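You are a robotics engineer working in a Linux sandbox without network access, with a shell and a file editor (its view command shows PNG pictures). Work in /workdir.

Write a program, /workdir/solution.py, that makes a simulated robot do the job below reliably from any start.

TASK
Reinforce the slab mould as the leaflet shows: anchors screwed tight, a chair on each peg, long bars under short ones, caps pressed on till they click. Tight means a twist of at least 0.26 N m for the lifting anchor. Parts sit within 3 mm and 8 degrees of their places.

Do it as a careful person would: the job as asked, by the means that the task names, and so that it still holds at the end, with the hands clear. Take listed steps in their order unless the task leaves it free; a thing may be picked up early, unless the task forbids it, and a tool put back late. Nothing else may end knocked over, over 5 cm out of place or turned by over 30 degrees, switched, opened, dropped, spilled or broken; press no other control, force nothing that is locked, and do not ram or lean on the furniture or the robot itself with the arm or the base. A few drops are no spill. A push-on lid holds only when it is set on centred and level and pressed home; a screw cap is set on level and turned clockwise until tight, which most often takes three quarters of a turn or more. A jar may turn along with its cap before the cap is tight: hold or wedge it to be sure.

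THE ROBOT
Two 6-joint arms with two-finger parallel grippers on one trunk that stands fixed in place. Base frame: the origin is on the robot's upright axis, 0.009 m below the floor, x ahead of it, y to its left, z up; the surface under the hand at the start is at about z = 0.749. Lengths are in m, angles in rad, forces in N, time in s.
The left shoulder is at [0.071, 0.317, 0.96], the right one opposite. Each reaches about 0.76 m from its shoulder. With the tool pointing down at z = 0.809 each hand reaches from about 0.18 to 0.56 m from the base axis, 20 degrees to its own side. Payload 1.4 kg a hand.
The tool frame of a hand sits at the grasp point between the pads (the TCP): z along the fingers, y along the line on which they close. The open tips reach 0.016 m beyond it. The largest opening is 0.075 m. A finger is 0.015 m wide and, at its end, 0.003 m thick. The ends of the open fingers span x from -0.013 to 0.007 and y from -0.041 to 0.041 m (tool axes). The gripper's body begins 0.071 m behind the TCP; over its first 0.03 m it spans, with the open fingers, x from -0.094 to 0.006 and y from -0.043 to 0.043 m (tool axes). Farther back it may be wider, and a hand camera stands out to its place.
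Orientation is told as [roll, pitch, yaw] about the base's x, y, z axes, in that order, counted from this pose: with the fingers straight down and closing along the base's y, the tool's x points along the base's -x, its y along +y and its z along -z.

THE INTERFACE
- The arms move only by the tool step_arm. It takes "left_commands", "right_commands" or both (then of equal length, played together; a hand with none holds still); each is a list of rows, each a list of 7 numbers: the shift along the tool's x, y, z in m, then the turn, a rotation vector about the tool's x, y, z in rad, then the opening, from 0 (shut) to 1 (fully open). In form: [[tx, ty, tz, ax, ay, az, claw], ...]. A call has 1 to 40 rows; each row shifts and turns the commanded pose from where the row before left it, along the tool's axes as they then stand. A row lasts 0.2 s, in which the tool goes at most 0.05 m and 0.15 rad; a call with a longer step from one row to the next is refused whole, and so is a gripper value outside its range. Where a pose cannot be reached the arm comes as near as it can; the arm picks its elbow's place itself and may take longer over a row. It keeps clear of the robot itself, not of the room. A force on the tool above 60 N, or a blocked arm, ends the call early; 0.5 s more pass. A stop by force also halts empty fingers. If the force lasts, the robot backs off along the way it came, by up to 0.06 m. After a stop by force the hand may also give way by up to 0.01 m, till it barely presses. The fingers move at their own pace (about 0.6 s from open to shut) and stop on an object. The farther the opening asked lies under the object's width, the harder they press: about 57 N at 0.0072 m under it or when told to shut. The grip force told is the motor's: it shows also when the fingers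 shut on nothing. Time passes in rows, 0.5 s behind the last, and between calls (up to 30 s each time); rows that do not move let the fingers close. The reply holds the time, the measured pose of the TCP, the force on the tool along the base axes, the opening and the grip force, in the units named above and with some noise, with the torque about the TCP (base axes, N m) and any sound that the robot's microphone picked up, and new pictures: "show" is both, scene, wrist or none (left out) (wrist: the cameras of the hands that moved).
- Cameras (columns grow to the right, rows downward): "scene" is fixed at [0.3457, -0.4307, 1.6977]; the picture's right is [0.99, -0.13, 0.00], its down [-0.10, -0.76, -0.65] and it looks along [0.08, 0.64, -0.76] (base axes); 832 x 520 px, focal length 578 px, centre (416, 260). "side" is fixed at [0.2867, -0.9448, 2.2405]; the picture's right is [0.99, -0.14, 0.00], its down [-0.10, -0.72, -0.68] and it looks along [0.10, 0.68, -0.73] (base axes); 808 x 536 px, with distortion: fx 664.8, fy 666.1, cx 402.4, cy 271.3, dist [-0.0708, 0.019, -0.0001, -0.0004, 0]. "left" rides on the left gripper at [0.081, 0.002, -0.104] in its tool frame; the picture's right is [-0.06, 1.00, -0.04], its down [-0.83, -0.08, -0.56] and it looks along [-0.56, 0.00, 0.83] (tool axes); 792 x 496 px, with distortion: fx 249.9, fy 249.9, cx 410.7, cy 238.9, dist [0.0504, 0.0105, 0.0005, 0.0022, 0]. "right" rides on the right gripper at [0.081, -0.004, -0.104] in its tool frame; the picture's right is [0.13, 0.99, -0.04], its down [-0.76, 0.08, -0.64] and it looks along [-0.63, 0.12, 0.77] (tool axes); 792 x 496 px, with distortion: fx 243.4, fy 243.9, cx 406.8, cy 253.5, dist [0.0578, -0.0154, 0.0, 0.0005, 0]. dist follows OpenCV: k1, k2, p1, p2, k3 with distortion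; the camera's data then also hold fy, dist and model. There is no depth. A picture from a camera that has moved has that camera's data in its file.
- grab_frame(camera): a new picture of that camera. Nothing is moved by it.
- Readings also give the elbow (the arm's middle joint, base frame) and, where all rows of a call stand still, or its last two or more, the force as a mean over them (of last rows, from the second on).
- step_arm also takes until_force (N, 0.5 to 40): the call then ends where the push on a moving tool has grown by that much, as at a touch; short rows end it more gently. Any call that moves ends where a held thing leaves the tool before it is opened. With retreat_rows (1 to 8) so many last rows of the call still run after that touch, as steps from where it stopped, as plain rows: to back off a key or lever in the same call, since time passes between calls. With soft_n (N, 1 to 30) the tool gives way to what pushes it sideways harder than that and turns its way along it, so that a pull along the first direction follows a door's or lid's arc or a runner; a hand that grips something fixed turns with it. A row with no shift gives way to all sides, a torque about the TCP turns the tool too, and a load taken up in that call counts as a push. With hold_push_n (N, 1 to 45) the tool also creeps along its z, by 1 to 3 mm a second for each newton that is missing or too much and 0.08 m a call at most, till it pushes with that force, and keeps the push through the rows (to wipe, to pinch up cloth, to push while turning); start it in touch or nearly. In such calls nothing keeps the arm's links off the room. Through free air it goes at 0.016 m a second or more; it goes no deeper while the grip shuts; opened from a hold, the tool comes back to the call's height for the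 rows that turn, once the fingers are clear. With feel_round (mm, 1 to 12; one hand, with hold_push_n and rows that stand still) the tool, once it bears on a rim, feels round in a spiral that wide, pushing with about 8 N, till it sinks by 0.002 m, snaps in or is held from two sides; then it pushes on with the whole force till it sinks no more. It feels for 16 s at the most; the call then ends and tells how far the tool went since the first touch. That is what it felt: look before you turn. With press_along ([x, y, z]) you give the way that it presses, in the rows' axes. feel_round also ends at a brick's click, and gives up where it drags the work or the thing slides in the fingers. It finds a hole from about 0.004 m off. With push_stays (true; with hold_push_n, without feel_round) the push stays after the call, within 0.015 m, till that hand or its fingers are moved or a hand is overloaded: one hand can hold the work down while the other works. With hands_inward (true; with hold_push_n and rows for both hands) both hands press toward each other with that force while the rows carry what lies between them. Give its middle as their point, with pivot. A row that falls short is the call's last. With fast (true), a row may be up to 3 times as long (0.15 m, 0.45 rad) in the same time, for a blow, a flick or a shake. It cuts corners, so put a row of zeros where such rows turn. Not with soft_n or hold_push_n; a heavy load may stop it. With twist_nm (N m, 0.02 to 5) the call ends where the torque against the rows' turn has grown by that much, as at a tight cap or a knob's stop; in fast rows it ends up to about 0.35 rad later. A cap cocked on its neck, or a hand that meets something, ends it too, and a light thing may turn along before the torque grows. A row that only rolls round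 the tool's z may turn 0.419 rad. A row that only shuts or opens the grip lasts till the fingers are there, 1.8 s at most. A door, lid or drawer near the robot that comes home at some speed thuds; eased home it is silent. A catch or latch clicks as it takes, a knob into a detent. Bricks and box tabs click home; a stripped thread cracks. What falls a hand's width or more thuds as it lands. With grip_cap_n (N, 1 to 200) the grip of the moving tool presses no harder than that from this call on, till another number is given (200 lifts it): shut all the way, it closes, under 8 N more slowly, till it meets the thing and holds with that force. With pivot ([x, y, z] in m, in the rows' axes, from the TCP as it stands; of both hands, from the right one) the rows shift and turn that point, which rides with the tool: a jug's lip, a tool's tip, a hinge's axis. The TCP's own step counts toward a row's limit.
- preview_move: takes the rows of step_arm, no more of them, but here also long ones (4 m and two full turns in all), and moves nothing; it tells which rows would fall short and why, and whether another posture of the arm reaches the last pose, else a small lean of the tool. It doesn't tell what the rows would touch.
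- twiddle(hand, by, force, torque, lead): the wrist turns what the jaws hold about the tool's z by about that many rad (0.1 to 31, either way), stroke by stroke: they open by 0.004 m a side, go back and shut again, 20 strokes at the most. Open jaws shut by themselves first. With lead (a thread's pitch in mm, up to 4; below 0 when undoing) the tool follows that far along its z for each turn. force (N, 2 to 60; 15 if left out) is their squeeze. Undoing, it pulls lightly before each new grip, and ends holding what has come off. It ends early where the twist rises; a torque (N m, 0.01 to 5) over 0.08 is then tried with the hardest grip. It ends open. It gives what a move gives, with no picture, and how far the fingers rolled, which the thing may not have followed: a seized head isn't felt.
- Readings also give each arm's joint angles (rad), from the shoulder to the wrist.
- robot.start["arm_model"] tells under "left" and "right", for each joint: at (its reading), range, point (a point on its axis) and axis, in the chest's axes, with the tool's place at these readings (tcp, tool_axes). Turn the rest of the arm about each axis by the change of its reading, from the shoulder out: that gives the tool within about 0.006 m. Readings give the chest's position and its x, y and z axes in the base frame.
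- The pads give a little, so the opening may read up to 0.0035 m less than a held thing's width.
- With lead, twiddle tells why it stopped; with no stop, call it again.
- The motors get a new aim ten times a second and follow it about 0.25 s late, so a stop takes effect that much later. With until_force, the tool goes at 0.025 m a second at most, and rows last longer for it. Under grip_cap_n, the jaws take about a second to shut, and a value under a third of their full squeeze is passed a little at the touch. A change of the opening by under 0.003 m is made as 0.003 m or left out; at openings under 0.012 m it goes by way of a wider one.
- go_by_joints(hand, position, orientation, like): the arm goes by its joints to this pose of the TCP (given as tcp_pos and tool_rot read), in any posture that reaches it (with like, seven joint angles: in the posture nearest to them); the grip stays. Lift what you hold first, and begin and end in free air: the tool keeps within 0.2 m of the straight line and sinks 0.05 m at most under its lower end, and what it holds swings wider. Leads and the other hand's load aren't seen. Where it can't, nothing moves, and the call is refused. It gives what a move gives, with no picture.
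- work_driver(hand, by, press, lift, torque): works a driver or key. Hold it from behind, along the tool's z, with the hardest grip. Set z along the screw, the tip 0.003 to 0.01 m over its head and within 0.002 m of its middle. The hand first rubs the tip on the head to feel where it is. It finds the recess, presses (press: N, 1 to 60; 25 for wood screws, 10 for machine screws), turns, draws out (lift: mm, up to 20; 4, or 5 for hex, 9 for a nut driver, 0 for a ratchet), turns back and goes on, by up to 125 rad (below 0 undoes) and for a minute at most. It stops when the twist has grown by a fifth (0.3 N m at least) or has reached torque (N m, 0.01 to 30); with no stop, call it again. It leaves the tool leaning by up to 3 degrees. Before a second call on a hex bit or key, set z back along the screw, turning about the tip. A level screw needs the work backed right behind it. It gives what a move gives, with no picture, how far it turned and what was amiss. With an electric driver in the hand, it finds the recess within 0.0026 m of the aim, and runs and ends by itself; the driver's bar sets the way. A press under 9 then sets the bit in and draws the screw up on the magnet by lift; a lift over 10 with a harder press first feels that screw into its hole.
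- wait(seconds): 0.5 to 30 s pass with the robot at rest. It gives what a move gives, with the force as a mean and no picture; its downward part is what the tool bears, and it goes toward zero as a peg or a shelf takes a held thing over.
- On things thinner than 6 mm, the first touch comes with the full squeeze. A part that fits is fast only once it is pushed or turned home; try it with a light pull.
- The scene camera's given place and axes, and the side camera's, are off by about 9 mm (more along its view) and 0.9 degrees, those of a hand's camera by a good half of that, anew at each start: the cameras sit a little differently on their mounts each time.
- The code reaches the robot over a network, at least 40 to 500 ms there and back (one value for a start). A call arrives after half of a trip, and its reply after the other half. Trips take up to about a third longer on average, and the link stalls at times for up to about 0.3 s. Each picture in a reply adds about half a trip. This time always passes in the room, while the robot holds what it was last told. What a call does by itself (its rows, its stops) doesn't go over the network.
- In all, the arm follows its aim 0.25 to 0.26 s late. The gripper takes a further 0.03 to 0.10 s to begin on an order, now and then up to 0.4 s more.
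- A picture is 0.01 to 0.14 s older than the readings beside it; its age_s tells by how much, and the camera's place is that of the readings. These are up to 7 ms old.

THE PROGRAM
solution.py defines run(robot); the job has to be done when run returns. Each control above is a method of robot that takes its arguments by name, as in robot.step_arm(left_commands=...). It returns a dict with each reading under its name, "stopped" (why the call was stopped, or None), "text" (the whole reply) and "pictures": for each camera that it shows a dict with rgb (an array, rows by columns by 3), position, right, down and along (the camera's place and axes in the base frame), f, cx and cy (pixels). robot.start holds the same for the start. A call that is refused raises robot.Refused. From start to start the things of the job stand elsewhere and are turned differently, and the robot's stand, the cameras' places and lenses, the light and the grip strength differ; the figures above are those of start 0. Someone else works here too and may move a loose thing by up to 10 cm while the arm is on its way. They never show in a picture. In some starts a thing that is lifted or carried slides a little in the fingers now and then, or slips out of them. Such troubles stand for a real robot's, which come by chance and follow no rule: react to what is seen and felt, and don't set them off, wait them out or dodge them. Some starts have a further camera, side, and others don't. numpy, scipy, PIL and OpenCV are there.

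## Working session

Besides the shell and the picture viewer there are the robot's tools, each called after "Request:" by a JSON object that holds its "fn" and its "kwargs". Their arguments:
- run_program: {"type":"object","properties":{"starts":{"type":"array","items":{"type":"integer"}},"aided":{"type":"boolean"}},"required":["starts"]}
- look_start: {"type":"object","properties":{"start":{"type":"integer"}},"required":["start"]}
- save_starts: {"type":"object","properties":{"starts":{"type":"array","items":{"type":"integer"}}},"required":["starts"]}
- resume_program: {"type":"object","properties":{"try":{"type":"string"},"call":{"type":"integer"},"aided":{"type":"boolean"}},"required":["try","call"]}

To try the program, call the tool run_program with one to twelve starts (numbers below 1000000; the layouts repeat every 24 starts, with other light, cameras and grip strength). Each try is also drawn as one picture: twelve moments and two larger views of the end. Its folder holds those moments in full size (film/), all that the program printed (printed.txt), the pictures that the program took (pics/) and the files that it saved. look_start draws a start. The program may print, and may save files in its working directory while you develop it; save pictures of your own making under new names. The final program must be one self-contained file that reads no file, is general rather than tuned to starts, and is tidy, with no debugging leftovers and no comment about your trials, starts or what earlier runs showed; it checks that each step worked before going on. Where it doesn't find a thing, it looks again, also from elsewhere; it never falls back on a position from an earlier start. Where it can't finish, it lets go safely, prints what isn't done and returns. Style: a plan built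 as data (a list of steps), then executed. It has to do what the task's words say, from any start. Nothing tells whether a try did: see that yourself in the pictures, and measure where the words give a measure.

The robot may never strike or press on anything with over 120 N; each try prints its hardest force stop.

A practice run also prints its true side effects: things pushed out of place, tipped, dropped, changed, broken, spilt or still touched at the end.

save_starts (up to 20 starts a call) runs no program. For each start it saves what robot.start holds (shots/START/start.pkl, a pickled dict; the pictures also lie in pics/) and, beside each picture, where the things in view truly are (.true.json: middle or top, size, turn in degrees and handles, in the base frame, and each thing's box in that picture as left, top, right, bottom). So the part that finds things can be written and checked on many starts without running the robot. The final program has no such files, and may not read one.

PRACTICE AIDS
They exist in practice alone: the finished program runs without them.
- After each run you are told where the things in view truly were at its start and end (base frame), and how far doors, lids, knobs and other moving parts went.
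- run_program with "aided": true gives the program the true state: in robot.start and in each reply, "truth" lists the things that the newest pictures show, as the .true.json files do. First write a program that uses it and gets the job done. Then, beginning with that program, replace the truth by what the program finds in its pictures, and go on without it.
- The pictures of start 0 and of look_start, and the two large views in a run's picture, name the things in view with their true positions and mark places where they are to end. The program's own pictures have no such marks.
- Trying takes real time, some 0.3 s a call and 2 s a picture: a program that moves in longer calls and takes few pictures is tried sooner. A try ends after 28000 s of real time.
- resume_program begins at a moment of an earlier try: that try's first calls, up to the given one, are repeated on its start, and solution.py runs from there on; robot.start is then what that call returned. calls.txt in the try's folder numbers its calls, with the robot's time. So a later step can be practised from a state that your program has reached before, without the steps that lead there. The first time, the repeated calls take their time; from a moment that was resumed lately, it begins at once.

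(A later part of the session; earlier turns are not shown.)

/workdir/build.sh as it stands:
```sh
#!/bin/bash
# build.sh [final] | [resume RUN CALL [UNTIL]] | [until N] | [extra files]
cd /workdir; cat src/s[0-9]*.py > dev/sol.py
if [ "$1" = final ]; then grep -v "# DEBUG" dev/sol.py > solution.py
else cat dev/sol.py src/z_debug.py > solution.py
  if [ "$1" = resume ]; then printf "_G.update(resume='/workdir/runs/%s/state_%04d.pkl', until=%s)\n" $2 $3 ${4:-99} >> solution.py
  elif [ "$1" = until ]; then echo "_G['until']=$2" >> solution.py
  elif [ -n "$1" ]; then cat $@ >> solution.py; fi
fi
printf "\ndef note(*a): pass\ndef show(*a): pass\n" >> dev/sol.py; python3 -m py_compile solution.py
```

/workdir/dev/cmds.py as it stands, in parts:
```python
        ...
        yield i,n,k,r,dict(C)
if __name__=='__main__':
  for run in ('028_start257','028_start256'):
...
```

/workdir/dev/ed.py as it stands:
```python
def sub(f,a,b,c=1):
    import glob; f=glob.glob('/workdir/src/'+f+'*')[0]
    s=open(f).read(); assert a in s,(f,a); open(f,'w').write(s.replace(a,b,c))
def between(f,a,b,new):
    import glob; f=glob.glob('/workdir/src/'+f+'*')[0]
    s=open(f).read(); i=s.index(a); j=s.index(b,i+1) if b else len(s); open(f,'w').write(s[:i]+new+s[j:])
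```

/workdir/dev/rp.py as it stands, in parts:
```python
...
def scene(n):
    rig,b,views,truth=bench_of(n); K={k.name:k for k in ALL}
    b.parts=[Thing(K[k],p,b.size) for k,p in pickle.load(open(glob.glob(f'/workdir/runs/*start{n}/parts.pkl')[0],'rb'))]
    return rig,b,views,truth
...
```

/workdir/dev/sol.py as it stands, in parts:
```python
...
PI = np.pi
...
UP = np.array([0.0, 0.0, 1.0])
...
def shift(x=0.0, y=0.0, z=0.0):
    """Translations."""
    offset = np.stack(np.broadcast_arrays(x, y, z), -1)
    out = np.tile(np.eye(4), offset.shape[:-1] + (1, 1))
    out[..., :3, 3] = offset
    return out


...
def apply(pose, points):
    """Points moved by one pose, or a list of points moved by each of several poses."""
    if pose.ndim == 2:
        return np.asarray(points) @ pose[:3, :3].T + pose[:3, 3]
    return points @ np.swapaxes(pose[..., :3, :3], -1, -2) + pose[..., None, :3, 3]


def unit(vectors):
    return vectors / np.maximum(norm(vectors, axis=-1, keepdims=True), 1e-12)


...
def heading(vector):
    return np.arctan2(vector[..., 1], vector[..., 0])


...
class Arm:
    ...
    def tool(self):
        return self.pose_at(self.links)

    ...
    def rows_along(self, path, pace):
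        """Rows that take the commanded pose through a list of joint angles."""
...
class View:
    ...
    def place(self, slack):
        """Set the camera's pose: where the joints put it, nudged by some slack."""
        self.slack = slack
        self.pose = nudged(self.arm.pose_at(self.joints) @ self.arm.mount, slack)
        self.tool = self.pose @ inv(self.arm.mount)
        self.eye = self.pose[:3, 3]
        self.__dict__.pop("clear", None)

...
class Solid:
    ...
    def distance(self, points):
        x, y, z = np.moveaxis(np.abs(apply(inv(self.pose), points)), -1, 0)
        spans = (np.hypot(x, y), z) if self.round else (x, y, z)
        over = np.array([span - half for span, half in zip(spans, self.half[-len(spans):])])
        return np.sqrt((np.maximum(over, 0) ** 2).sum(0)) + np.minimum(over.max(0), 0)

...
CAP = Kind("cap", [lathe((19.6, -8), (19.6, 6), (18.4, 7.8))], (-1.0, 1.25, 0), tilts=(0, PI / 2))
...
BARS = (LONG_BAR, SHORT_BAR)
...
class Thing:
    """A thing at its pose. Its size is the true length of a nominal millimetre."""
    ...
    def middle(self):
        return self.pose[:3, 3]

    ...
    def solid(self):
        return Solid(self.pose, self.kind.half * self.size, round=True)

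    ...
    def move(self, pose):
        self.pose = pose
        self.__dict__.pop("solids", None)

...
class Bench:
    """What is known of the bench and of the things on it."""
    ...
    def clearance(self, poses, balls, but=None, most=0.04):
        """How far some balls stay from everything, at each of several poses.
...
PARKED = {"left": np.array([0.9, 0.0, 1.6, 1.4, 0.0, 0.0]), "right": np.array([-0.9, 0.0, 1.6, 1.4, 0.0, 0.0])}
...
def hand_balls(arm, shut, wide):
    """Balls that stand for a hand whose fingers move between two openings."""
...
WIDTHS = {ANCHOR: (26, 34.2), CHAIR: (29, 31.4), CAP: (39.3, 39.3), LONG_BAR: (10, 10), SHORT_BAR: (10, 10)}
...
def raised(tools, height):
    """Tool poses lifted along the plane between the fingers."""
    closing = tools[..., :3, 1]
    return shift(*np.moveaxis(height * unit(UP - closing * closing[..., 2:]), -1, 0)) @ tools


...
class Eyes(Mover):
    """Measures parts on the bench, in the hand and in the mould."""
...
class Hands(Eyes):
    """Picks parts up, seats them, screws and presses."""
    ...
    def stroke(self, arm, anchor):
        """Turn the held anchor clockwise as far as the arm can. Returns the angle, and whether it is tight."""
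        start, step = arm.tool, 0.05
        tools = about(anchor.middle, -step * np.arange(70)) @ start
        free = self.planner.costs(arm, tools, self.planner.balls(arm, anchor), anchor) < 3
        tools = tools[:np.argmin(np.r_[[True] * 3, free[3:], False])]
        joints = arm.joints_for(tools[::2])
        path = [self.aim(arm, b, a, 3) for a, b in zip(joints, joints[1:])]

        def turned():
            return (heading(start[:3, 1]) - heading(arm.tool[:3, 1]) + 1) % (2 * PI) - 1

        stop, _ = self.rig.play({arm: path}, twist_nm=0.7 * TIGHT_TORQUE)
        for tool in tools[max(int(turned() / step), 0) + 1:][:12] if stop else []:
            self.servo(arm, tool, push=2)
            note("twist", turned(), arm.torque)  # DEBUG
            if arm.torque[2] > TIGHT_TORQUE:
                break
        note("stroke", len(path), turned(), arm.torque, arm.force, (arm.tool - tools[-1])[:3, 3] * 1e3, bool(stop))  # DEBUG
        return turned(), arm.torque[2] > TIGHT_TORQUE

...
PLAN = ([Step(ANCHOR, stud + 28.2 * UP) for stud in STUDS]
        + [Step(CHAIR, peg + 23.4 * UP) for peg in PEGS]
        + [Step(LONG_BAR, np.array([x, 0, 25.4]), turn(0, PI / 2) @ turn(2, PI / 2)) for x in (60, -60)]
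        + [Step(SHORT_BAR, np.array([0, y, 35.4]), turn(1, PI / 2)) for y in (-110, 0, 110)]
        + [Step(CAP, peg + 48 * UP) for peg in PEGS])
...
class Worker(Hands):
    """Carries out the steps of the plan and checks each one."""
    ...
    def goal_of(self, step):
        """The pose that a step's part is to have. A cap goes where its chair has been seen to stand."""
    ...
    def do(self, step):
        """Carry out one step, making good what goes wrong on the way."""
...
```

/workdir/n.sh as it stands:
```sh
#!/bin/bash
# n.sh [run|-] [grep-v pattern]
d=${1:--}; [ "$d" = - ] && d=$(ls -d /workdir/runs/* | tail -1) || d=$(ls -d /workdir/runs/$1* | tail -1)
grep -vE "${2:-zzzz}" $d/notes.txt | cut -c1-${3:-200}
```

Request:
{"fn": "run_program", "kwargs": {"starts": [270,280,281,293,304]}}

```text
start 270: the program ran to its end; ended at 300 s after 62 calls; force stops 0; side effects: slab anchor1 is still touched; picture: runs/031_start270/film.png
truly, at the start (base frame, m): bar chair middle [0.359, -0.312, 0.757], turned 60.0 degrees; bar chair middle [0.615, -0.14, 0.757], turned 65.0 degrees; bar chair middle [0.425, -0.363, 0.757], turned 71.0 degrees; bar chair middle [0.692, -0.142, 0.757], turned -22.0 degrees; bar chair middle [0.379, -0.205, 0.757], turned 130.0 degrees; bar chair middle [0.542, -0.258, 0.757], turned 10.0 degrees; short ribbed bar middle [0.484, 0.566, 0.754], turned -95.0 degrees; short ribbed bar middle [0.481, 0.528, 0.754], turned -95.0 degrees; short ribbed bar middle [0.478, 0.489, 0.754], turned -95.0 degrees; long ribbed bar middle [0.474, 0.45, 0.754], turned -95.0 degrees; long ribbed bar middle [0.471, 0.41, 0.754], turned -95.0 degrees; chair cap middle [0.495, -0.09, 0.742], turned 93.0 degrees;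 chair cap middle [0.311, -0.034, 0.742], turned 176.0 degrees; chair cap middle [0.434, -0.115, 0.742], turned 11.0 degrees; chair cap middle [0.364, -0.077, 0.742], turned -125.0 degrees; chair cap middle [0.272, 0.272, 0.742], turned 133.0 degrees
truly, at the end (base frame, m): bar chair middle [0.359, -0.312, 0.757], turned 60.0 degrees; bar chair middle [0.615, -0.14, 0.757], turned 65.0 degrees; bar chair middle [0.425, -0.363, 0.757], turned 71.0 degrees; bar chair middle [0.692, -0.142, 0.757], turned -22.0 degrees; bar chair middle [0.379, -0.205, 0.757], turned 130.0 degrees; bar chair middle [0.542, -0.258, 0.757], turned 10.0 degrees; short ribbed bar middle [0.484, 0.566, 0.754], turned -95.0 degrees; short ribbed bar middle [0.481, 0.528, 0.754], turned -95.0 degrees; short ribbed bar middle [0.478, 0.489, 0.754], turned -95.0 degrees; long ribbed bar middle [0.474, 0.45, 0.754], turned -95.0 degrees; long ribbed bar middle [0.471, 0.41, 0.754], turned -95.0 degrees; chair cap middle [0.495, -0.09, 0.742], turned 93.0 degrees; chair cap middle [0.311, -0.034, 0.742], turned 176.0 degrees; chair cap middle [0.434, -0.115, 0.742], turned 11.0 degrees; chair cap middle [0.364, -0.077, 0.742], turned -125.0 degrees; chair cap middle [0.272, 0.272, 0.742], turned 133.0 degrees
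CRASH ValueError('operands could not be broadcast together with shapes (5,) (3,) ')

start 280: the program ran to its end; ended at 248 s after 58 calls; force stops 0; side effects: slab anchor1 is still touched; picture: runs/031_start280/film.png
truly, at the start (base frame, m): bar chair middle [0.321, -0.107, 0.77], turned -174.0 degrees; bar chair middle [0.422, -0.271, 0.77], turned -104.0 degrees; bar chair middle [0.573, -0.186, 0.77], turned -77.0 degrees; bar chair middle [0.354, -0.048, 0.77], turned -74.0 degrees; bar chair middle [0.592, -0.005, 0.77], turned 124.0 degrees; bar chair middle [0.28, -0.054, 0.77], turned -161.0 degrees; short ribbed bar middle [0.319, 0.602, 0.767], turned -78.0 degrees; short ribbed bar middle [0.328, 0.561, 0.767], turned -78.0 degrees; short ribbed bar middle [0.337, 0.521, 0.767], turned -78.0 degrees; long ribbed bar middle [0.345, 0.48, 0.767], turned -78.0 degrees; long ribbed bar middle [0.354, 0.44, 0.767], turned -78.0 degrees; chair cap middle [0.539, -0.306, 0.754], turned -172.0 degrees; chair cap middle [0.723, -0.065, 0.754], turned -46.0 degrees; chair cap middle [0.603, -0.134, 0.754], turned -98.0 degrees; chair cap middle [0.585, 0.199, 0.754], turned -77.0 degrees; chair cap middle [0.529, -0.098, 0.754], turned -83.0 degrees
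truly, at the end (base frame, m): bar chair middle [0.321, -0.107, 0.77], turned -174.0 degrees; bar chair middle [0.422, -0.271, 0.77], turned -104.0 degrees; bar chair middle [0.573, -0.186, 0.77], turned -77.0 degrees; bar chair middle [0.354, -0.048, 0.77], turned -74.0 degrees; bar chair middle [0.592, -0.005, 0.77], turned 124.0 degrees; bar chair middle [0.28, -0.054, 0.77], turned -161.0 degrees; short ribbed bar middle [0.319, 0.602, 0.767], turned -78.0 degrees; short ribbed bar middle [0.328, 0.561, 0.767], turned -78.0 degrees; short ribbed bar middle [0.337, 0.521, 0.767], turned -78.0 degrees; long ribbed bar middle [0.345, 0.48, 0.767], turned -78.0 degrees; long ribbed bar middle [0.354, 0.44, 0.767], turned -78.0 degrees; chair cap middle [0.539, -0.306, 0.754], turned -172.0 degrees; chair cap middle [0.723, -0.065, 0.754], turned -46.0 degrees; chair cap middle [0.603, -0.134, 0.754], turned -98.0 degrees; chair cap middle [0.585, 0.199, 0.754], turned -77.0 degrees; chair cap middle [0.529, -0.098, 0.754], turned -83.0 degrees
CRASH ValueError('operands could not be broadcast together with shapes (5,) (3,) ')

start 281: the program ran to its end; ended at 287 s after 61 calls; force stops 0; side effects: slab anchor1 is still touched; picture: runs/031_start281/film.png
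truly, at the start (base frame, m): bar chair middle [0.371, -0.25, 0.756], turned 129.0 degrees; bar chair middle [0.642, -0.12, 0.756], turned 144.0 degrees; bar chair middle [0.339, -0.135, 0.756], turned -177.0 degrees; bar chair middle [0.425, -0.431, 0.756], turned 27.0 degrees; bar chair middle [0.674, -0.325, 0.756], turned 154.0 degrees; bar chair middle [0.258, -0.071, 0.756], turned 61.0 degrees; short ribbed bar middle [0.603, 0.49, 0.754], turned -104.0 degrees; short ribbed bar middle [0.594, 0.453, 0.754], turned -104.0 degrees; short ribbed bar middle [0.584, 0.414, 0.754], turned -104.0 degrees; long ribbed bar middle [0.575, 0.376, 0.754], turned -104.0 degrees; long ribbed bar middle [0.565, 0.337, 0.754], turned -104.0 degrees; chair cap middle [0.319, 0.016, 0.741], turned -49.0 degrees; chair cap middle [0.422, -0.129, 0.741], turned 121.0 degrees; chair cap middle [0.473, -0.291, 0.741], turned 42.0 degrees; chair cap middle [0.599, -0.222, 0.741], turned -20.0 degrees; chair cap middle [0.564, -0.411, 0.741], turned -19.0 degrees
truly, at the end (base frame, m): bar chair middle [0.371, -0.25, 0.756], turned 129.0 degrees; bar chair middle [0.642, -0.12, 0.756], turned 144.0 degrees; bar chair middle [0.339, -0.135, 0.756], turned -177.0 degrees; bar chair middle [0.425, -0.431, 0.756], turned 27.0 degrees; bar chair middle [0.674, -0.325, 0.756], turned 154.0 degrees; bar chair middle [0.258, -0.071, 0.756], turned 61.0 degrees; short ribbed bar middle [0.603, 0.49, 0.754], turned -104.0 degrees; short ribbed bar middle [0.594, 0.453, 0.754], turned -104.0 degrees; short ribbed bar middle [0.584, 0.414, 0.754], turned -104.0 degrees; long ribbed bar middle [0.575, 0.376, 0.754], turned -104.0 degrees; long ribbed bar middle [0.565, 0.337, 0.754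], turned -104.0 degrees; chair cap middle [0.319, 0.016, 0.741], turned -49.0 degrees; chair cap middle [0.422, -0.129, 0.741], turned 121.0 degrees; chair cap middle [0.473, -0.291, 0.741], turned 42.0 degrees; chair cap middle [0.599, -0.222, 0.741], turned -20.0 degrees; chair cap middle [0.564, -0.411, 0.741], turned -19.0 degrees
CRASH ValueError('operands could not be broadcast together with shapes (5,) (3,) ')

start 293: the program ran to its end; ended at 246 s after 58 calls; force stops 0; side effects: slab anchor1 is still touched; picture: runs/031_start293/film.png
truly, at the start (base frame, m): bar chair middle [0.581, 0.042, 0.762], turned 20.0 degrees; bar chair middle [0.628, -0.013, 0.762], turned 41.0 degrees; bar chair middle [0.45, -0.507, 0.762], turned 90.0 degrees; bar chair middle [0.249, -0.306, 0.762], turned 108.0 degrees; bar chair middle [0.605, -0.281, 0.762], turned 0.0 degrees; bar chair middle [0.28, -0.51, 0.762], turned 56.0 degrees; short ribbed bar middle [0.368, 0.406, 0.759], turned -85.0 degrees; short ribbed bar middle [0.371, 0.364, 0.759], turned -85.0 degrees; short ribbed bar middle [0.375, 0.323, 0.759], turned -85.0 degrees; long ribbed bar middle [0.378, 0.282, 0.759], turned -85.0 degrees; long ribbed bar middle [0.381, 0.24, 0.759], turned -85.0 degrees; chair cap middle [0.662, -0.41, 0.746], turned -95.0 degrees; chair cap middle [0.414, -0.231, 0.746], turned 122.0 degrees; chair cap middle [0.394, -0.37, 0.746], turned -102.0 degrees; chair cap middle [0.619, -0.161, 0.746], turned 163.0 degrees; chair cap middle [0.438, -0.333, 0.746], turned 77.0 degrees
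truly, at the end (base frame, m): bar chair middle [0.581, 0.042, 0.762], turned 20.0 degrees; bar chair middle [0.628, -0.013, 0.762], turned 41.0 degrees; bar chair middle [0.45, -0.507, 0.762], turned 90.0 degrees; bar chair middle [0.249, -0.306, 0.762], turned 108.0 degrees; bar chair middle [0.605, -0.281, 0.762], turned 0.0 degrees; bar chair middle [0.28, -0.51, 0.762], turned 56.0 degrees; short ribbed bar middle [0.368, 0.406, 0.759], turned -85.0 degrees; short ribbed bar middle [0.371, 0.364, 0.759], turned -85.0 degrees; short ribbed bar middle [0.375, 0.323, 0.759], turned -85.0 degrees; long ribbed bar middle [0.378, 0.282, 0.759], turned -85.0 degrees; long ribbed bar middle [0.381, 0.24, 0.759], turned -85.0 degrees; chair cap middle [0.662, -0.41, 0.746], turned -95.0 degrees; chair cap middle [0.414, -0.231, 0.746], turned 122.0 degrees; chair cap middle [0.394, -0.37, 0.746], turned -102.0 degrees; chair cap middle [0.619, -0.161, 0.746], turned 163.0 degrees; chair cap middle [0.438, -0.333, 0.746], turned 77.0 degrees
CRASH ValueError('operands could not be broadcast together with shapes (5,) (3,) ')

start 304: the program ran to its end; ended at 245 s after 57 calls; force stops 0; side effects: slab anchor1 is still touched; picture: runs/031_start304/film.png
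truly, at the start (base frame, m): bar chair middle [0.321, -0.107, 0.77], turned -174.0 degrees; bar chair middle [0.422, -0.271, 0.77], turned -104.0 degrees; bar chair middle [0.573, -0.186, 0.77], turned -77.0 degrees; bar chair middle [0.354, -0.048, 0.77], turned -74.0 degrees; bar chair middle [0.592, -0.005, 0.77], turned 124.0 degrees; bar chair middle [0.28, -0.054, 0.77], turned -161.0 degrees; short ribbed bar middle [0.319, 0.602, 0.767], turned -78.0 degrees; short ribbed bar middle [0.328, 0.561, 0.767], turned -78.0 degrees; short ribbed bar middle [0.337, 0.521, 0.767], turned -78.0 degrees; long ribbed bar middle [0.345, 0.48, 0.767], turned -78.0 degrees; long ribbed bar middle [0.354, 0.44, 0.767], turned -78.0 degrees; chair cap middle [0.539, -0.306, 0.754], turned -172.0 degrees; chair cap middle [0.723, -0.065, 0.754], turned -46.0 degrees; chair cap middle [0.603, -0.134, 0.754], turned -98.0 degrees; chair cap middle [0.585, 0.199, 0.754], turned -77.0 degrees; chair cap middle [0.529, -0.098, 0.754], turned -83.0 degrees
truly, at the end (base frame, m): bar chair middle [0.321, -0.107, 0.77], turned -174.0 degrees; bar chair middle [0.422, -0.271, 0.77], turned -104.0 degrees; bar chair middle [0.573, -0.186, 0.77], turned -77.0 degrees; bar chair middle [0.354, -0.048, 0.77], turned -74.0 degrees; bar chair middle [0.592, -0.005, 0.77], turned 124.0 degrees; bar chair middle [0.28, -0.054, 0.77], turned -161.0 degrees; short ribbed bar middle [0.319, 0.602, 0.767], turned -78.0 degrees; short ribbed bar middle [0.328, 0.561, 0.767], turned -78.0 degrees; short ribbed bar middle [0.337, 0.521, 0.767], turned -78.0 degrees; long ribbed bar middle [0.345, 0.48, 0.767], turned -78.0 degrees; long ribbed bar middle [0.354, 0.44, 0.767], turned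 -78.0 degrees; chair cap middle [0.539, -0.306, 0.754], turned -172.0 degrees; chair cap middle [0.723, -0.065, 0.754], turned -46.0 degrees; chair cap middle [0.603, -0.134, 0.754], turned -98.0 degrees; chair cap middle [0.585, 0.199, 0.754], turned -77.0 degrees; chair cap middle [0.529, -0.098, 0.754], turned -83.0 degrees
CRASH ValueError('operands could not be broadcast together with shapes (5,) (3,) ')
```

```bash
cd /workdir/dev && python3 - <<'EOF'
from ed import *
sub('s8a','''    return shift(*np.moveaxis(height * unit(UP - closing * closing[..., 2:]), -1, 0)) @ tools''','''    return shift(*np.moveaxis(unit(UP - closing * closing[..., 2:]) * np.expand_dims(height, -1), -1, 0)) @ tools''')
EOF
cat > fake.py <<'EOF'
# kinematic dry run of the whole job on a surveyed scene; perception and physics are stubbed
from rp import *
import copy, traceback
def dry(n, verbose=False, first=0):
    rig,b,views,truth=scene(n); S=dict(calls=0,looks=0,turn=0,out=[],worst=(1,''))
    for p in b.parts:
        if p.kind in BARS: p.move(shift(z=max(0,b.height+5*b.size-p.middle[2]))@p.pose)
    for a in rig.arms: a.held=None; a.drift=np.eye(4); a.torque=np.zeros(3); a.force=np.zeros(3); a.command=a.motors=a.links=PARKED[a.name].copy(); a.lens.hand
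    def play(paths,pace=1,rest=0,look=False,**o):
        S['calls']+=1; V=[]
        for a,path in paths.items():
            assert np.isfinite(np.array(path)).all() and len(path), path
            a.rows_along(path,pace); before=a.tool
            a.motors=a.links=np.array(path[-1],float); a.gap=a.opening; a.torque=np.zeros(3)
            if 'twist_nm' in o:
                S['turn']+=(heading(before[:3,1])-heading(a.tool[:3,1]))%(2*PI)
                if S['turn']>23: a.torque=np.array([0,0,.6]); S['turn']=0
            if a.opening<.003:
                if a.held: a.gap=WIDTHS[a.held.kind][0]*b.size
                else:
                    near=[p for p in b.parts if p.solid.distance(apply(a.tool,[0,0,.0125]))<0.0 and not S.get('shut')]
                    if near: a.gap=WIDTHS[min(near,key=lambda p:norm(p.middle-a.tool[:3,3])*(p.kind not in BARS)).kind][0]*b.size
                    elif S.get('shut') and any(p.kind is CAP and p.solid.distance(apply(a.tool,[0,0,.016]))<0 for p in b.parts): rig.heard+='snap'
            S['shut']=a.opening<.003
            room=b.clearance(a.tool[None],hand_balls(a,a.gap,a.gap),a.held or w.chosen)[0]
            if room<S['worst'][0]: S['worst']=(round(room*1e3,1)/1e3,[f.name for f in traceback.extract_stack()[-5:-2]])
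            if look:
                S['looks']+=1; v=copy.copy(a.lens); v.joints=a.links; v.place(np.zeros(6)); V.append(v)
        return None,V
    rig.play=play; rig.command=lambda a,j: setattr(a,'command',j)
    Thing.fitted=lambda s,*a,**k: replace(s,match=.9,seen=300)
    Bench.unhidden=lambda *a,**k: 1; Eyes.register=lambda s,v: v; Hands.aim=lambda s,a,j,*r,**k: j
    def note(*a):
        if verbose and a[0] not in ('servo','sight','hold','take','inspect','seat'): print(*a)
        if a[0]=='TROUBLE': S['out'].append('<%s>'%a[1])
        if a[0]=='LEG': S['out'].append(a[1][0]+'%.0f'%a[2])
        if a[0] in('ODD','PUSH','ASIDE'): S['out'].append(a[0])
    sol.note=note; w=Worker(rig,b); t=time.time(); last=None
    for step in PLAN:
        S['out'].append(' '+(step.kind.name[:2].upper()+' ')*(step.kind is not last)); last=step.kind; k=len(S['out'])
        try: w.do(step)
        except Trouble as e:
            S['out'][k:]=S['out'][k:k+3]+['FAIL']; p=[p for p in b.parts if p.kind is step.kind and p not in b.fixed]
            for a in rig.arms: a.held=None; a.command=a.motors=a.links=PARKED[a.name].copy()
            if p: p[0].move(w.goal_of(step)); b.fixed.append(p[0])
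    print(n,''.join(S['out']),'| calls',S['calls'],'looks',S['looks'],S['worst'],round(time.time()-t),'s',flush=True)
    return w
if __name__=='__main__':
    sol.ATTEMPTS=6; Worker.search=lambda *a: None
    dry(sys.argv[1][-3:],len(sys.argv)>2)
EOF
cd .. && ./build.sh && cd dev && python3 fake.py 245 && python3 fake.py 256
```

```text
245  AN r3r1 r4l1 CH r1 r1 r2 r2 l3 r4 LO l3 l2 SH l2 l1 l2 CA r2 r2 r2 r2 r3 r3 | calls 526 looks 144 (np.float64(0.0040999999999999995), ['advance', 'seat', 'servo']) 14 s
256  AN l4l1 l7l3l1 CH l1 l1 l2 l1 l2 l2 LO l2 l2 SH l1 l1 l2 CA l2 l2 l2 l2 l3 l3 | calls 519 looks 148 (np.float64(-0.0018), ['set_down', 'let_go', 'grip']) 20 s
```

Request:
{"fn": "run_program", "kwargs": {"starts": [270,280,281,293]}}

```text
start 270: the program ran to its end; ended at 633 s after 184 calls; force stops 0; side effects: slab anchor0 is still touched; picture: runs/032_start270/film.png
truly, at the start (base frame, m): bar chair middle [0.359, -0.312, 0.757], turned 60.0 degrees; bar chair middle [0.615, -0.14, 0.757], turned 65.0 degrees; bar chair middle [0.425, -0.363, 0.757], turned 71.0 degrees; bar chair middle [0.692, -0.142, 0.757], turned -22.0 degrees; bar chair middle [0.379, -0.205, 0.757], turned 130.0 degrees; bar chair middle [0.542, -0.258, 0.757], turned 10.0 degrees; short ribbed bar middle [0.484, 0.566, 0.754], turned -95.0 degrees; short ribbed bar middle [0.481, 0.528, 0.754], turned -95.0 degrees; short ribbed bar middle [0.478, 0.489, 0.754], turned -95.0 degrees; long ribbed bar middle [0.474, 0.45, 0.754], turned -95.0 degrees; long ribbed bar middle [0.471, 0.41, 0.754], turned -95.0 degrees; chair cap middle [0.495, -0.09, 0.742], turned 93.0 degrees; chair cap middle [0.311, -0.034, 0.742], turned 176.0 degrees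; chair cap middle [0.434, -0.115, 0.742], turned 11.0 degrees; chair cap middle [0.364, -0.077, 0.742], turned -125.0 degrees; chair cap middle [0.272, 0.272, 0.742], turned 133.0 degrees
truly, at the end (base frame, m): bar chair middle [0.359, -0.312, 0.757], turned 60.0 degrees; bar chair middle [0.615, -0.14, 0.757], turned 65.0 degrees; bar chair middle [0.425, -0.363, 0.757], turned 71.0 degrees; bar chair middle [0.692, -0.142, 0.757], turned -22.0 degrees; bar chair middle [0.379, -0.205, 0.757], turned 130.0 degrees; bar chair middle [0.542, -0.258, 0.757], turned 10.0 degrees; short ribbed bar middle [0.484, 0.566, 0.754], turned -95.0 degrees; short ribbed bar middle [0.481, 0.528, 0.754], turned -95.0 degrees; short ribbed bar middle [0.478, 0.489, 0.754], turned -95.0 degrees; long ribbed bar middle [0.474, 0.45, 0.754], turned -95.0 degrees; long ribbed bar middle [0.471, 0.41, 0.754], turned -95.0 degrees; chair cap middle [0.495, -0.09, 0.742], turned 93.0 degrees; chair cap middle [0.311, -0.034, 0.742], turned 176.0 degrees; chair cap middle [0.434, -0.115, 0.742], turned 11.0 degrees; chair cap middle [0.364, -0.077, 0.742], turned -125.0 degrees; chair cap middle [0.272, 0.272, 0.742], turned 133.0 degrees
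CRASH Trouble('no anchor can be grasped')

start 280: the program ran to its end; ended at 415 s after 190 calls; force stops 0; side effects: none; picture: runs/032_start280/film.png
truly, at the start (base frame, m): bar chair middle [0.321, -0.107, 0.77], turned -174.0 degrees; bar chair middle [0.422, -0.271, 0.77], turned -104.0 degrees; bar chair middle [0.573, -0.186, 0.77], turned -77.0 degrees; bar chair middle [0.354, -0.048, 0.77], turned -74.0 degrees; bar chair middle [0.592, -0.005, 0.77], turned 124.0 degrees; bar chair middle [0.28, -0.054, 0.77], turned -161.0 degrees; short ribbed bar middle [0.319, 0.602, 0.767], turned -78.0 degrees; short ribbed bar middle [0.328, 0.561, 0.767], turned -78.0 degrees; short ribbed bar middle [0.337, 0.521, 0.767], turned -78.0 degrees; long ribbed bar middle [0.345, 0.48, 0.767], turned -78.0 degrees; long ribbed bar middle [0.354, 0.44, 0.767], turned -78.0 degrees; chair cap middle [0.539, -0.306, 0.754], turned -172.0 degrees; chair cap middle [0.723, -0.065, 0.754], turned -46.0 degrees; chair cap middle [0.603, -0.134, 0.754], turned -98.0 degrees; chair cap middle [0.585, 0.199, 0.754], turned -77.0 degrees; chair cap middle [0.529, -0.098, 0.754], turned -83.0 degrees
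truly, at the end (base frame, m): bar chair middle [0.321, -0.107, 0.77], turned -174.0 degrees; bar chair middle [0.422, -0.271, 0.77], turned -104.0 degrees; bar chair middle [0.573, -0.186, 0.77], turned -77.0 degrees; bar chair middle [0.354, -0.048, 0.77], turned -74.0 degrees; bar chair middle [0.592, -0.005, 0.77], turned 124.0 degrees; bar chair middle [0.28, -0.054, 0.77], turned -161.0 degrees; short ribbed bar middle [0.319, 0.602, 0.767], turned -78.0 degrees; short ribbed bar middle [0.328, 0.561, 0.767], turned -78.0 degrees; short ribbed bar middle [0.337, 0.521, 0.767], turned -78.0 degrees; long ribbed bar middle [0.345, 0.48, 0.767], turned -78.0 degrees; long ribbed bar middle [0.354, 0.44, 0.767], turned -78.0 degrees; chair cap middle [0.539, -0.306, 0.754], turned -172.0 degrees; chair cap middle [0.723, -0.065, 0.754], turned -46.0 degrees; chair cap middle [0.603, -0.134, 0.754], turned -98.0 degrees; chair cap middle [0.585, 0.199, 0.754], turned -77.0 degrees; chair cap middle [0.529, -0.098, 0.754], turned -83.0 degrees
CRASH Trouble("the fingers don't get round the anchor")

start 281: the program ran to its end; ended at 2013 s after 831 calls; force stops 0; side effects: none; picture: runs/032_start281/film.png
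truly, at the start (base frame, m): bar chair middle [0.371, -0.25, 0.756], turned 129.0 degrees; bar chair middle [0.642, -0.12, 0.756], turned 144.0 degrees; bar chair middle [0.339, -0.135, 0.756], turned -177.0 degrees; bar chair middle [0.425, -0.431, 0.756], turned 27.0 degrees; bar chair middle [0.674, -0.325, 0.756], turned 154.0 degrees; bar chair middle [0.258, -0.071, 0.756], turned 61.0 degrees; short ribbed bar middle [0.603, 0.49, 0.754], turned -104.0 degrees; short ribbed bar middle [0.594, 0.453, 0.754], turned -104.0 degrees; short ribbed bar middle [0.584, 0.414, 0.754], turned -104.0 degrees; long ribbed bar middle [0.575, 0.376, 0.754], turned -104.0 degrees; long ribbed bar middle [0.565, 0.337, 0.754], turned -104.0 degrees; chair cap middle [0.319, 0.016, 0.741], turned -49.0 degrees; chair cap middle [0.422, -0.129, 0.741], turned 121.0 degrees; chair cap middle [0.473, -0.291, 0.741], turned 42.0 degrees; chair cap middle [0.599, -0.222, 0.741], turned -20.0 degrees; chair cap middle [0.564, -0.411, 0.741], turned -19.0 degrees
truly, at the end (base frame, m): bar chair middle [0.447, 0.107, 0.777], turned 166.0 degrees; bar chair middle [0.473, 0.213, 0.777], turned -103.0 degrees; bar chair middle [0.563, 0.079, 0.777], turned 166.0 degrees; bar chair middle [0.537, -0.028, 0.777], turned -14.0 degrees; bar chair middle [0.421, 0.0, 0.777], turned -103.0 degrees; bar chair middle [0.589, 0.185, 0.777], turned 166.0 degrees; short ribbed bar middle [0.481, -0.014, 0.788], turned -104.0 degrees; short ribbed bar middle [0.508, 0.092, 0.788], turned -104.0 degrees; short ribbed bar middle [0.533, 0.199, 0.788], turned -104.0 degrees; long ribbed bar middle [0.448, 0.108, 0.779], turned -14.0 degrees; long ribbed bar middle [0.563, 0.077, 0.779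], turned 167.0 degrees; chair cap middle [0.473, 0.213, 0.802], turned 52.0 degrees; chair cap middle [0.589, 0.185, 0.802], turned 140.0 degrees; chair cap middle [0.421, 0.0, 0.802], turned 64.0 degrees; chair cap middle [0.447, 0.107, 0.802], turned 13.0 degrees; chair cap middle [0.537, -0.028, 0.802], turned -10.0 degrees

start 293: the program ran to its end; ended at 2005 s after 865 calls; force stops 0; side effects: none; picture: runs/032_start293/film.png
truly, at the start (base frame, m): bar chair middle [0.581, 0.042, 0.762], turned 20.0 degrees; bar chair middle [0.628, -0.013, 0.762], turned 41.0 degrees; bar chair middle [0.45, -0.507, 0.762], turned 90.0 degrees; bar chair middle [0.249, -0.306, 0.762], turned 108.0 degrees; bar chair middle [0.605, -0.281, 0.762], turned 0.0 degrees; bar chair middle [0.28, -0.51, 0.762], turned 56.0 degrees; short ribbed bar middle [0.368, 0.406, 0.759], turned -85.0 degrees; short ribbed bar middle [0.371, 0.364, 0.759], turned -85.0 degrees; short ribbed bar middle [0.375, 0.323, 0.759], turned -85.0 degrees; long ribbed bar middle [0.378, 0.282, 0.759], turned -85.0 degrees; long ribbed bar middle [0.381, 0.24, 0.759], turned -85.0 degrees; chair cap middle [0.662, -0.41, 0.746], turned -95.0 degrees; chair cap middle [0.414, -0.231, 0.746], turned 122.0 degrees; chair cap middle [0.394, -0.37, 0.746], turned -102.0 degrees; chair cap middle [0.619, -0.161, 0.746], turned 163.0 degrees; chair cap middle [0.438, -0.333, 0.746], turned 77.0 degrees
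truly, at the end (base frame, m): bar chair middle [0.349, -0.126, 0.784], turned -84.0 degrees; bar chair middle [0.33, 0.101, 0.784], turned 95.0 degrees; bar chair middle [0.464, -0.002, 0.784], turned -174.0 degrees; bar chair middle [0.34, -0.012, 0.784], turned 94.0 degrees; bar chair middle [0.454, 0.111, 0.784], turned 5.0 degrees; bar chair middle [0.473, -0.116, 0.784], turned -85.0 degrees; short ribbed bar middle [0.414, -0.121, 0.795], turned -86.0 degrees; short ribbed bar middle [0.403, -0.006, 0.795], turned -86.0 degrees; short ribbed bar middle [0.394, 0.106, 0.795], turned -85.0 degrees; long ribbed bar middle [0.339, -0.012, 0.785], turned -175.0 degrees; long ribbed bar middle [0.464, -0.003, 0.785], turned -175.0 degrees; chair cap middle [0.349, -0.126, 0.81], turned 20.0 degrees; chair cap middle [0.34, -0.012, 0.81], turned -127.0 degrees; chair cap middle [0.473, -0.116, 0.81], turned -99.0 degrees; chair cap middle [0.33, 0.101, 0.81], turned -143.0 degrees; chair cap middle [0.464, -0.002, 0.81], turned -124.0 degrees
```

```bash
cd /workdir; ./n.sh 032_start281 "servo|sight|register|hold|take|seat|twist|LEG|STEP|TEXT step_arm heard" 110; echo; ./n.sh 032_start293 "servo|sight|register|hold|take|seat|twist|LEG|STEP|stroke|inspect|TEXT step_arm heard" 110
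```

```text
52 search [] [('chair', 0.28), ('anchor', 0.23), ('anchor', 0.23)]
90 stroke 34 3.38 [0.53 0.55 0.09] [0.8 -1.1 -1.2] [-0.0 2.0 -0.9] False
96 stroke 30 2.98 [0.26 0.42 0.11] [-3.5 1.6 -0.8] [-0.675 0.525 -0.725] False
102 stroke 30 2.99 [-0.14 -0.23 0.11] [-0.8 0.3 1.1] [0.6 1.8 -1.0] False
108 stroke 31 3.08 [0.44 0.43 0.07] [-0.8 -0.5 0.4] [-0.0 1.7 -0.9] False
114 stroke 31 3.08 [-0.22 -0.31 0.07] [-9.6 5.0 0.6] [-0.4 1.3 -1.8] False
120 stroke 32 3.19 [-0.29 -0.03 0.08] [4.8 -1.8 3.3] [0.588 0.692 -0.598] False
126 TEXT step_arm stopped in row 20 (left hand): the torque grew by the amount asked; the commanded pose is no
131 stroke 31 1.91 [0.27 0 0.9] [-2.6 -1.3 -0.7] [-2.3 1.1 -1.0] True
140 inspect anchor 0.81 465 [0.1 -0.0 -2.1 -3.4 -8.7 0.0]
140 SITS anchor [0.1 -0.0 -0.8 -1.3 -9.2 -0.0]
200 stroke 33 3.28 [-0.11 -0.13 0.09] [5.5 -2.1 -0.7] [2.9 2.7 -3.9] False
206 stroke 34 3.39 [-0.34 -0.55 0.06] [-8.7 4.2 0.4] [-0.8 3.1 -1.8] False
212 stroke 34 3.39 [0.18 0.1 0.11] [-4.9 0.6 -1.2] [-0.8 4.3 -1.6] False
218 stroke 32 3.19 [-0.13 -0.32 0.08] [-1.8 0.5 -0.1] [-0.6 2.6 -0.8] False
224 stroke 32 3.19 [0.06 0.04 0.09] [-4.9 1.2 0.2] [-0.9 3.7 -0.7] False
230 stroke 32 3.19 [0.05 -0.1 0.07] [-2.2 0.2 0.0] [-0.6 2.6 -1.3] False
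236 TEXT step_arm stopped in row 12 (left hand): the torque grew by the amount asked; the commanded pose is no
243 stroke 32 1.18 [0.07 0.02 0.63] [2.5 -2.4 0.4] [-3.9 -1.1 -0.2] True
252 inspect anchor 0.81 540 [0.2 0.2 -1.9 -7.8 -3.7 0.0]
252 SITS anchor [0.1 0.2 -0.7 -6.7 -5.4 0.0]
276 SITS chair [-0.8 0.2 -0.0 -0.0 -0.0 -3.0]
298 SITS chair [0.1 0.1 -0.1 0.0 -0.0 8.4]
323 SITS chair [-0.249 -0.07 -0.016 -0 -0 0.533]
344 SITS chair [-0.3 -0.0 -0.2 0.0 -0.0 7.4]
368 SITS chair [-0.1 0.2 0.0 0.0 -0.0 23.5]
413 SITS chair [-0.2 -0.0 -0.0 0.0 -0.0 2.7]
444 inspect long bar 0.74 451 [0.711 -1.4 0.217 0.932 -0.222 0.215]
444 SITS long bar [1.0 -1.2 0.217 0.958 -0 0.215]
472 inspect long bar 0.88 284 [0.2 0.1 -0.8 3.6 -0.9 0.8]
472 SITS long bar [0.2 0.2 -0.8 3.7 0.0 0.8]
500 inspect short bar 0.81 247 [0.8 -0.6 -1.3 0.3 1.3 -5.8]
500 SITS short bar [0.9 -0.4 -1.3 -0.0 1.4 -5.8]
530 inspect short bar 0.80 367 [1.5 -0.8 -0.8 1.3 5.6 0.7]
530 SITS short bar [1.7 -0.5 -0.8 -0.0 5.7 0.7]
557 inspect short bar 0.82 334 [0.3 0.2 -1.0 -0.4 -1.5 0.8]
557 SITS short bar [0.2 0.3 -1.0 -0.0 -1.6 0.8]
560 TEXT step_arm left hand out of reach, approached as far as the arm can: row 1 (row 1: the arm would meet t
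562 TROUBLE the left hand was stopped: it fell short
566 TEXT step_arm left hand out of reach, approached as far as the arm can: row 1 (row 1: the arm would meet t
568 TROUBLE the left hand was stopped: it fell short
571 TEXT step_arm left hand out of reach, approached as far as the arm can: row 1 (row 1: the arm would meet t
573 TROUBLE the left hand was stopped: it fell short
606 press heard: snap [-3.6 1.6 18.7] 0.09
617 inspect cap 0.82 413 [0.6 -1.1 -3.0 -20.7 -17.5 0.0]
617 SNAPPED [0.3 -0.1 0.4 -20.7 -17.5 0.0]
617 SITS cap [0 0 0 0 0 0]
650 press heard: snap [-3.7 -2.9 18.7] 0.09
658 inspect cap 0.60 501 [1.2 0.7 -1.6 -7.2 4.1 -0.0]
658 SNAPPED [0.2 -0.5 1.3 -7.2 4.1 -0.0]
658 SITS cap [0 0 0 0 0 0]
684 inspect cap 0.80 372 [-0.5 -0.4 -1.9 9.0 -8.7 0.0]
692 press heard: snap [5.0 -1.2 15.9] 0.07
700 inspect cap 0.78 344 [-0.1 0.2 -0.8 3.2 11.8 0.1]
700 SNAPPED [-0.6 -0.2 0.7 12.2 3.1 0.0]
700 SITS cap [0 0 0 0 0 0]
731 inspect cap 0.65 490 [0.5 -0.2 -1.5 25.6 22.7 -0.0]
741 press heard: snap [2.1 -2.4 21.7] 0.07
750 inspect cap 0.76 404 [-0.1 0.2 -1.2 16.2 -17.5 -0.8]
750 SNAPPED [0.4 -0.1 0.6 41.8 5.1 -0.0]
750 SITS cap [0 0 0 0 0 0]
783 press heard: snap [-0.9 0.7 26.8] 0.11
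793 inspect cap 0.80 413 [0.3 0.0 -1.9 3.2 10.4 -0.0]
793 SNAPPED [-0.2 -0.3 1.6 3.2 10.4 -0.0]
793 SITS cap [0 0 0 0 0 0]
823 press heard: snap [1.1 0.1 20.8] 0.08
831 inspect cap 0.80 343 [0.1 0.2 -2.1 9.6 5.6 -0.0]
831 SNAPPED [-0.1 -0.4 1.3 9.6 5.6 -0.0]
831 SITS cap [0 0 0 0 0 0]

51 search [] [('anchor', 0.51), ('short bar', 0.46), ('anchor', 0.35)]
131 TEXT step_arm stopped in row 3 (right hand): the torque grew by the amount asked; the commanded pose is no
147 SITS anchor [-0.3 0.2 -1.1 -6.2 -4.0 -0.0]
227 TEXT step_arm stopped in row 9 (left hand): the torque grew by the amount asked; the commanded pose is now
239 SITS anchor [-0.1 0.1 -1.1 0.7 -7.0 0.0]
264 SITS chair [0.283 0.016 -0.01 -0 0 0.021]
288 SITS chair [-0.5 -0.1 0.0 0.0 0.0 2.5]
309 SITS chair [-1.1 -0.8 -0.1 0.0 -0.0 3.0]
333 SITS chair [-0.837 -0.652 -0.013 0 0 0.501]
368 SITS chair [-0.367 0.526 -0.049 -0 -0 -0.649]
391 SITS chair [-0.2 -1.4 -0.0 -0.0 0.0 1.6]
423 SITS long bar [0.5 -1.0 -0.6 4.3 -0.0 1.1]
453 SITS long bar [-0.5 1.0 -1.0 -4.9 -0.0 2.4]
484 SITS short bar [1.4 -0.6 -1.3 -0.0 5.4 -4.6]
510 SITS short bar [-0.4 0.6 -0.9 0.0 9.9 -0.3]
571 SITS short bar [-0.1 0.1 -1.5 0.0 0.1 -0.8]
604 press heard: snap [0.2 1.5 31.2] 0.14
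613 SNAPPED [-0.9 -0.2 0.9 3.0 -25.8 -0.0]
613 SITS cap [0 0 0 0 0 0]
649 press heard: snap [-0.4 0.4 36.7] 0.14
658 SNAPPED [0.1 -0.4 0.8 13.1 1.8 0.0]
658 SITS cap [0 0 0 0 0 0]
695 press heard: snap [-1.3 0.6 31.6] 0.11
707 SNAPPED [-0.3 -0.2 0.6 1.0 13.5 0.0]
707 SITS cap [0 0 0 0 0 0]
753 press heard: snap [-1.1 1.2 37.0] 0.12
762 SNAPPED [0.3 0.4 0.6 10.5 -33.5 0.0]
762 SITS cap [0 0 0 0 0 0]
799 press heard: snap [1.6 2.9 39.5] 0.11
808 SNAPPED [0.2 -0.1 0.8 -17.9 24.2 -0.0]
808 SITS cap [0 0 0 0 0 0]
855 press heard: snap [1.7 4.7 34.5] 0.14
865 SNAPPED [-0.6 -0.0 1.1 11.1 -7.1 0.0]
865 SITS cap [0 0 0 0 0 0]
```

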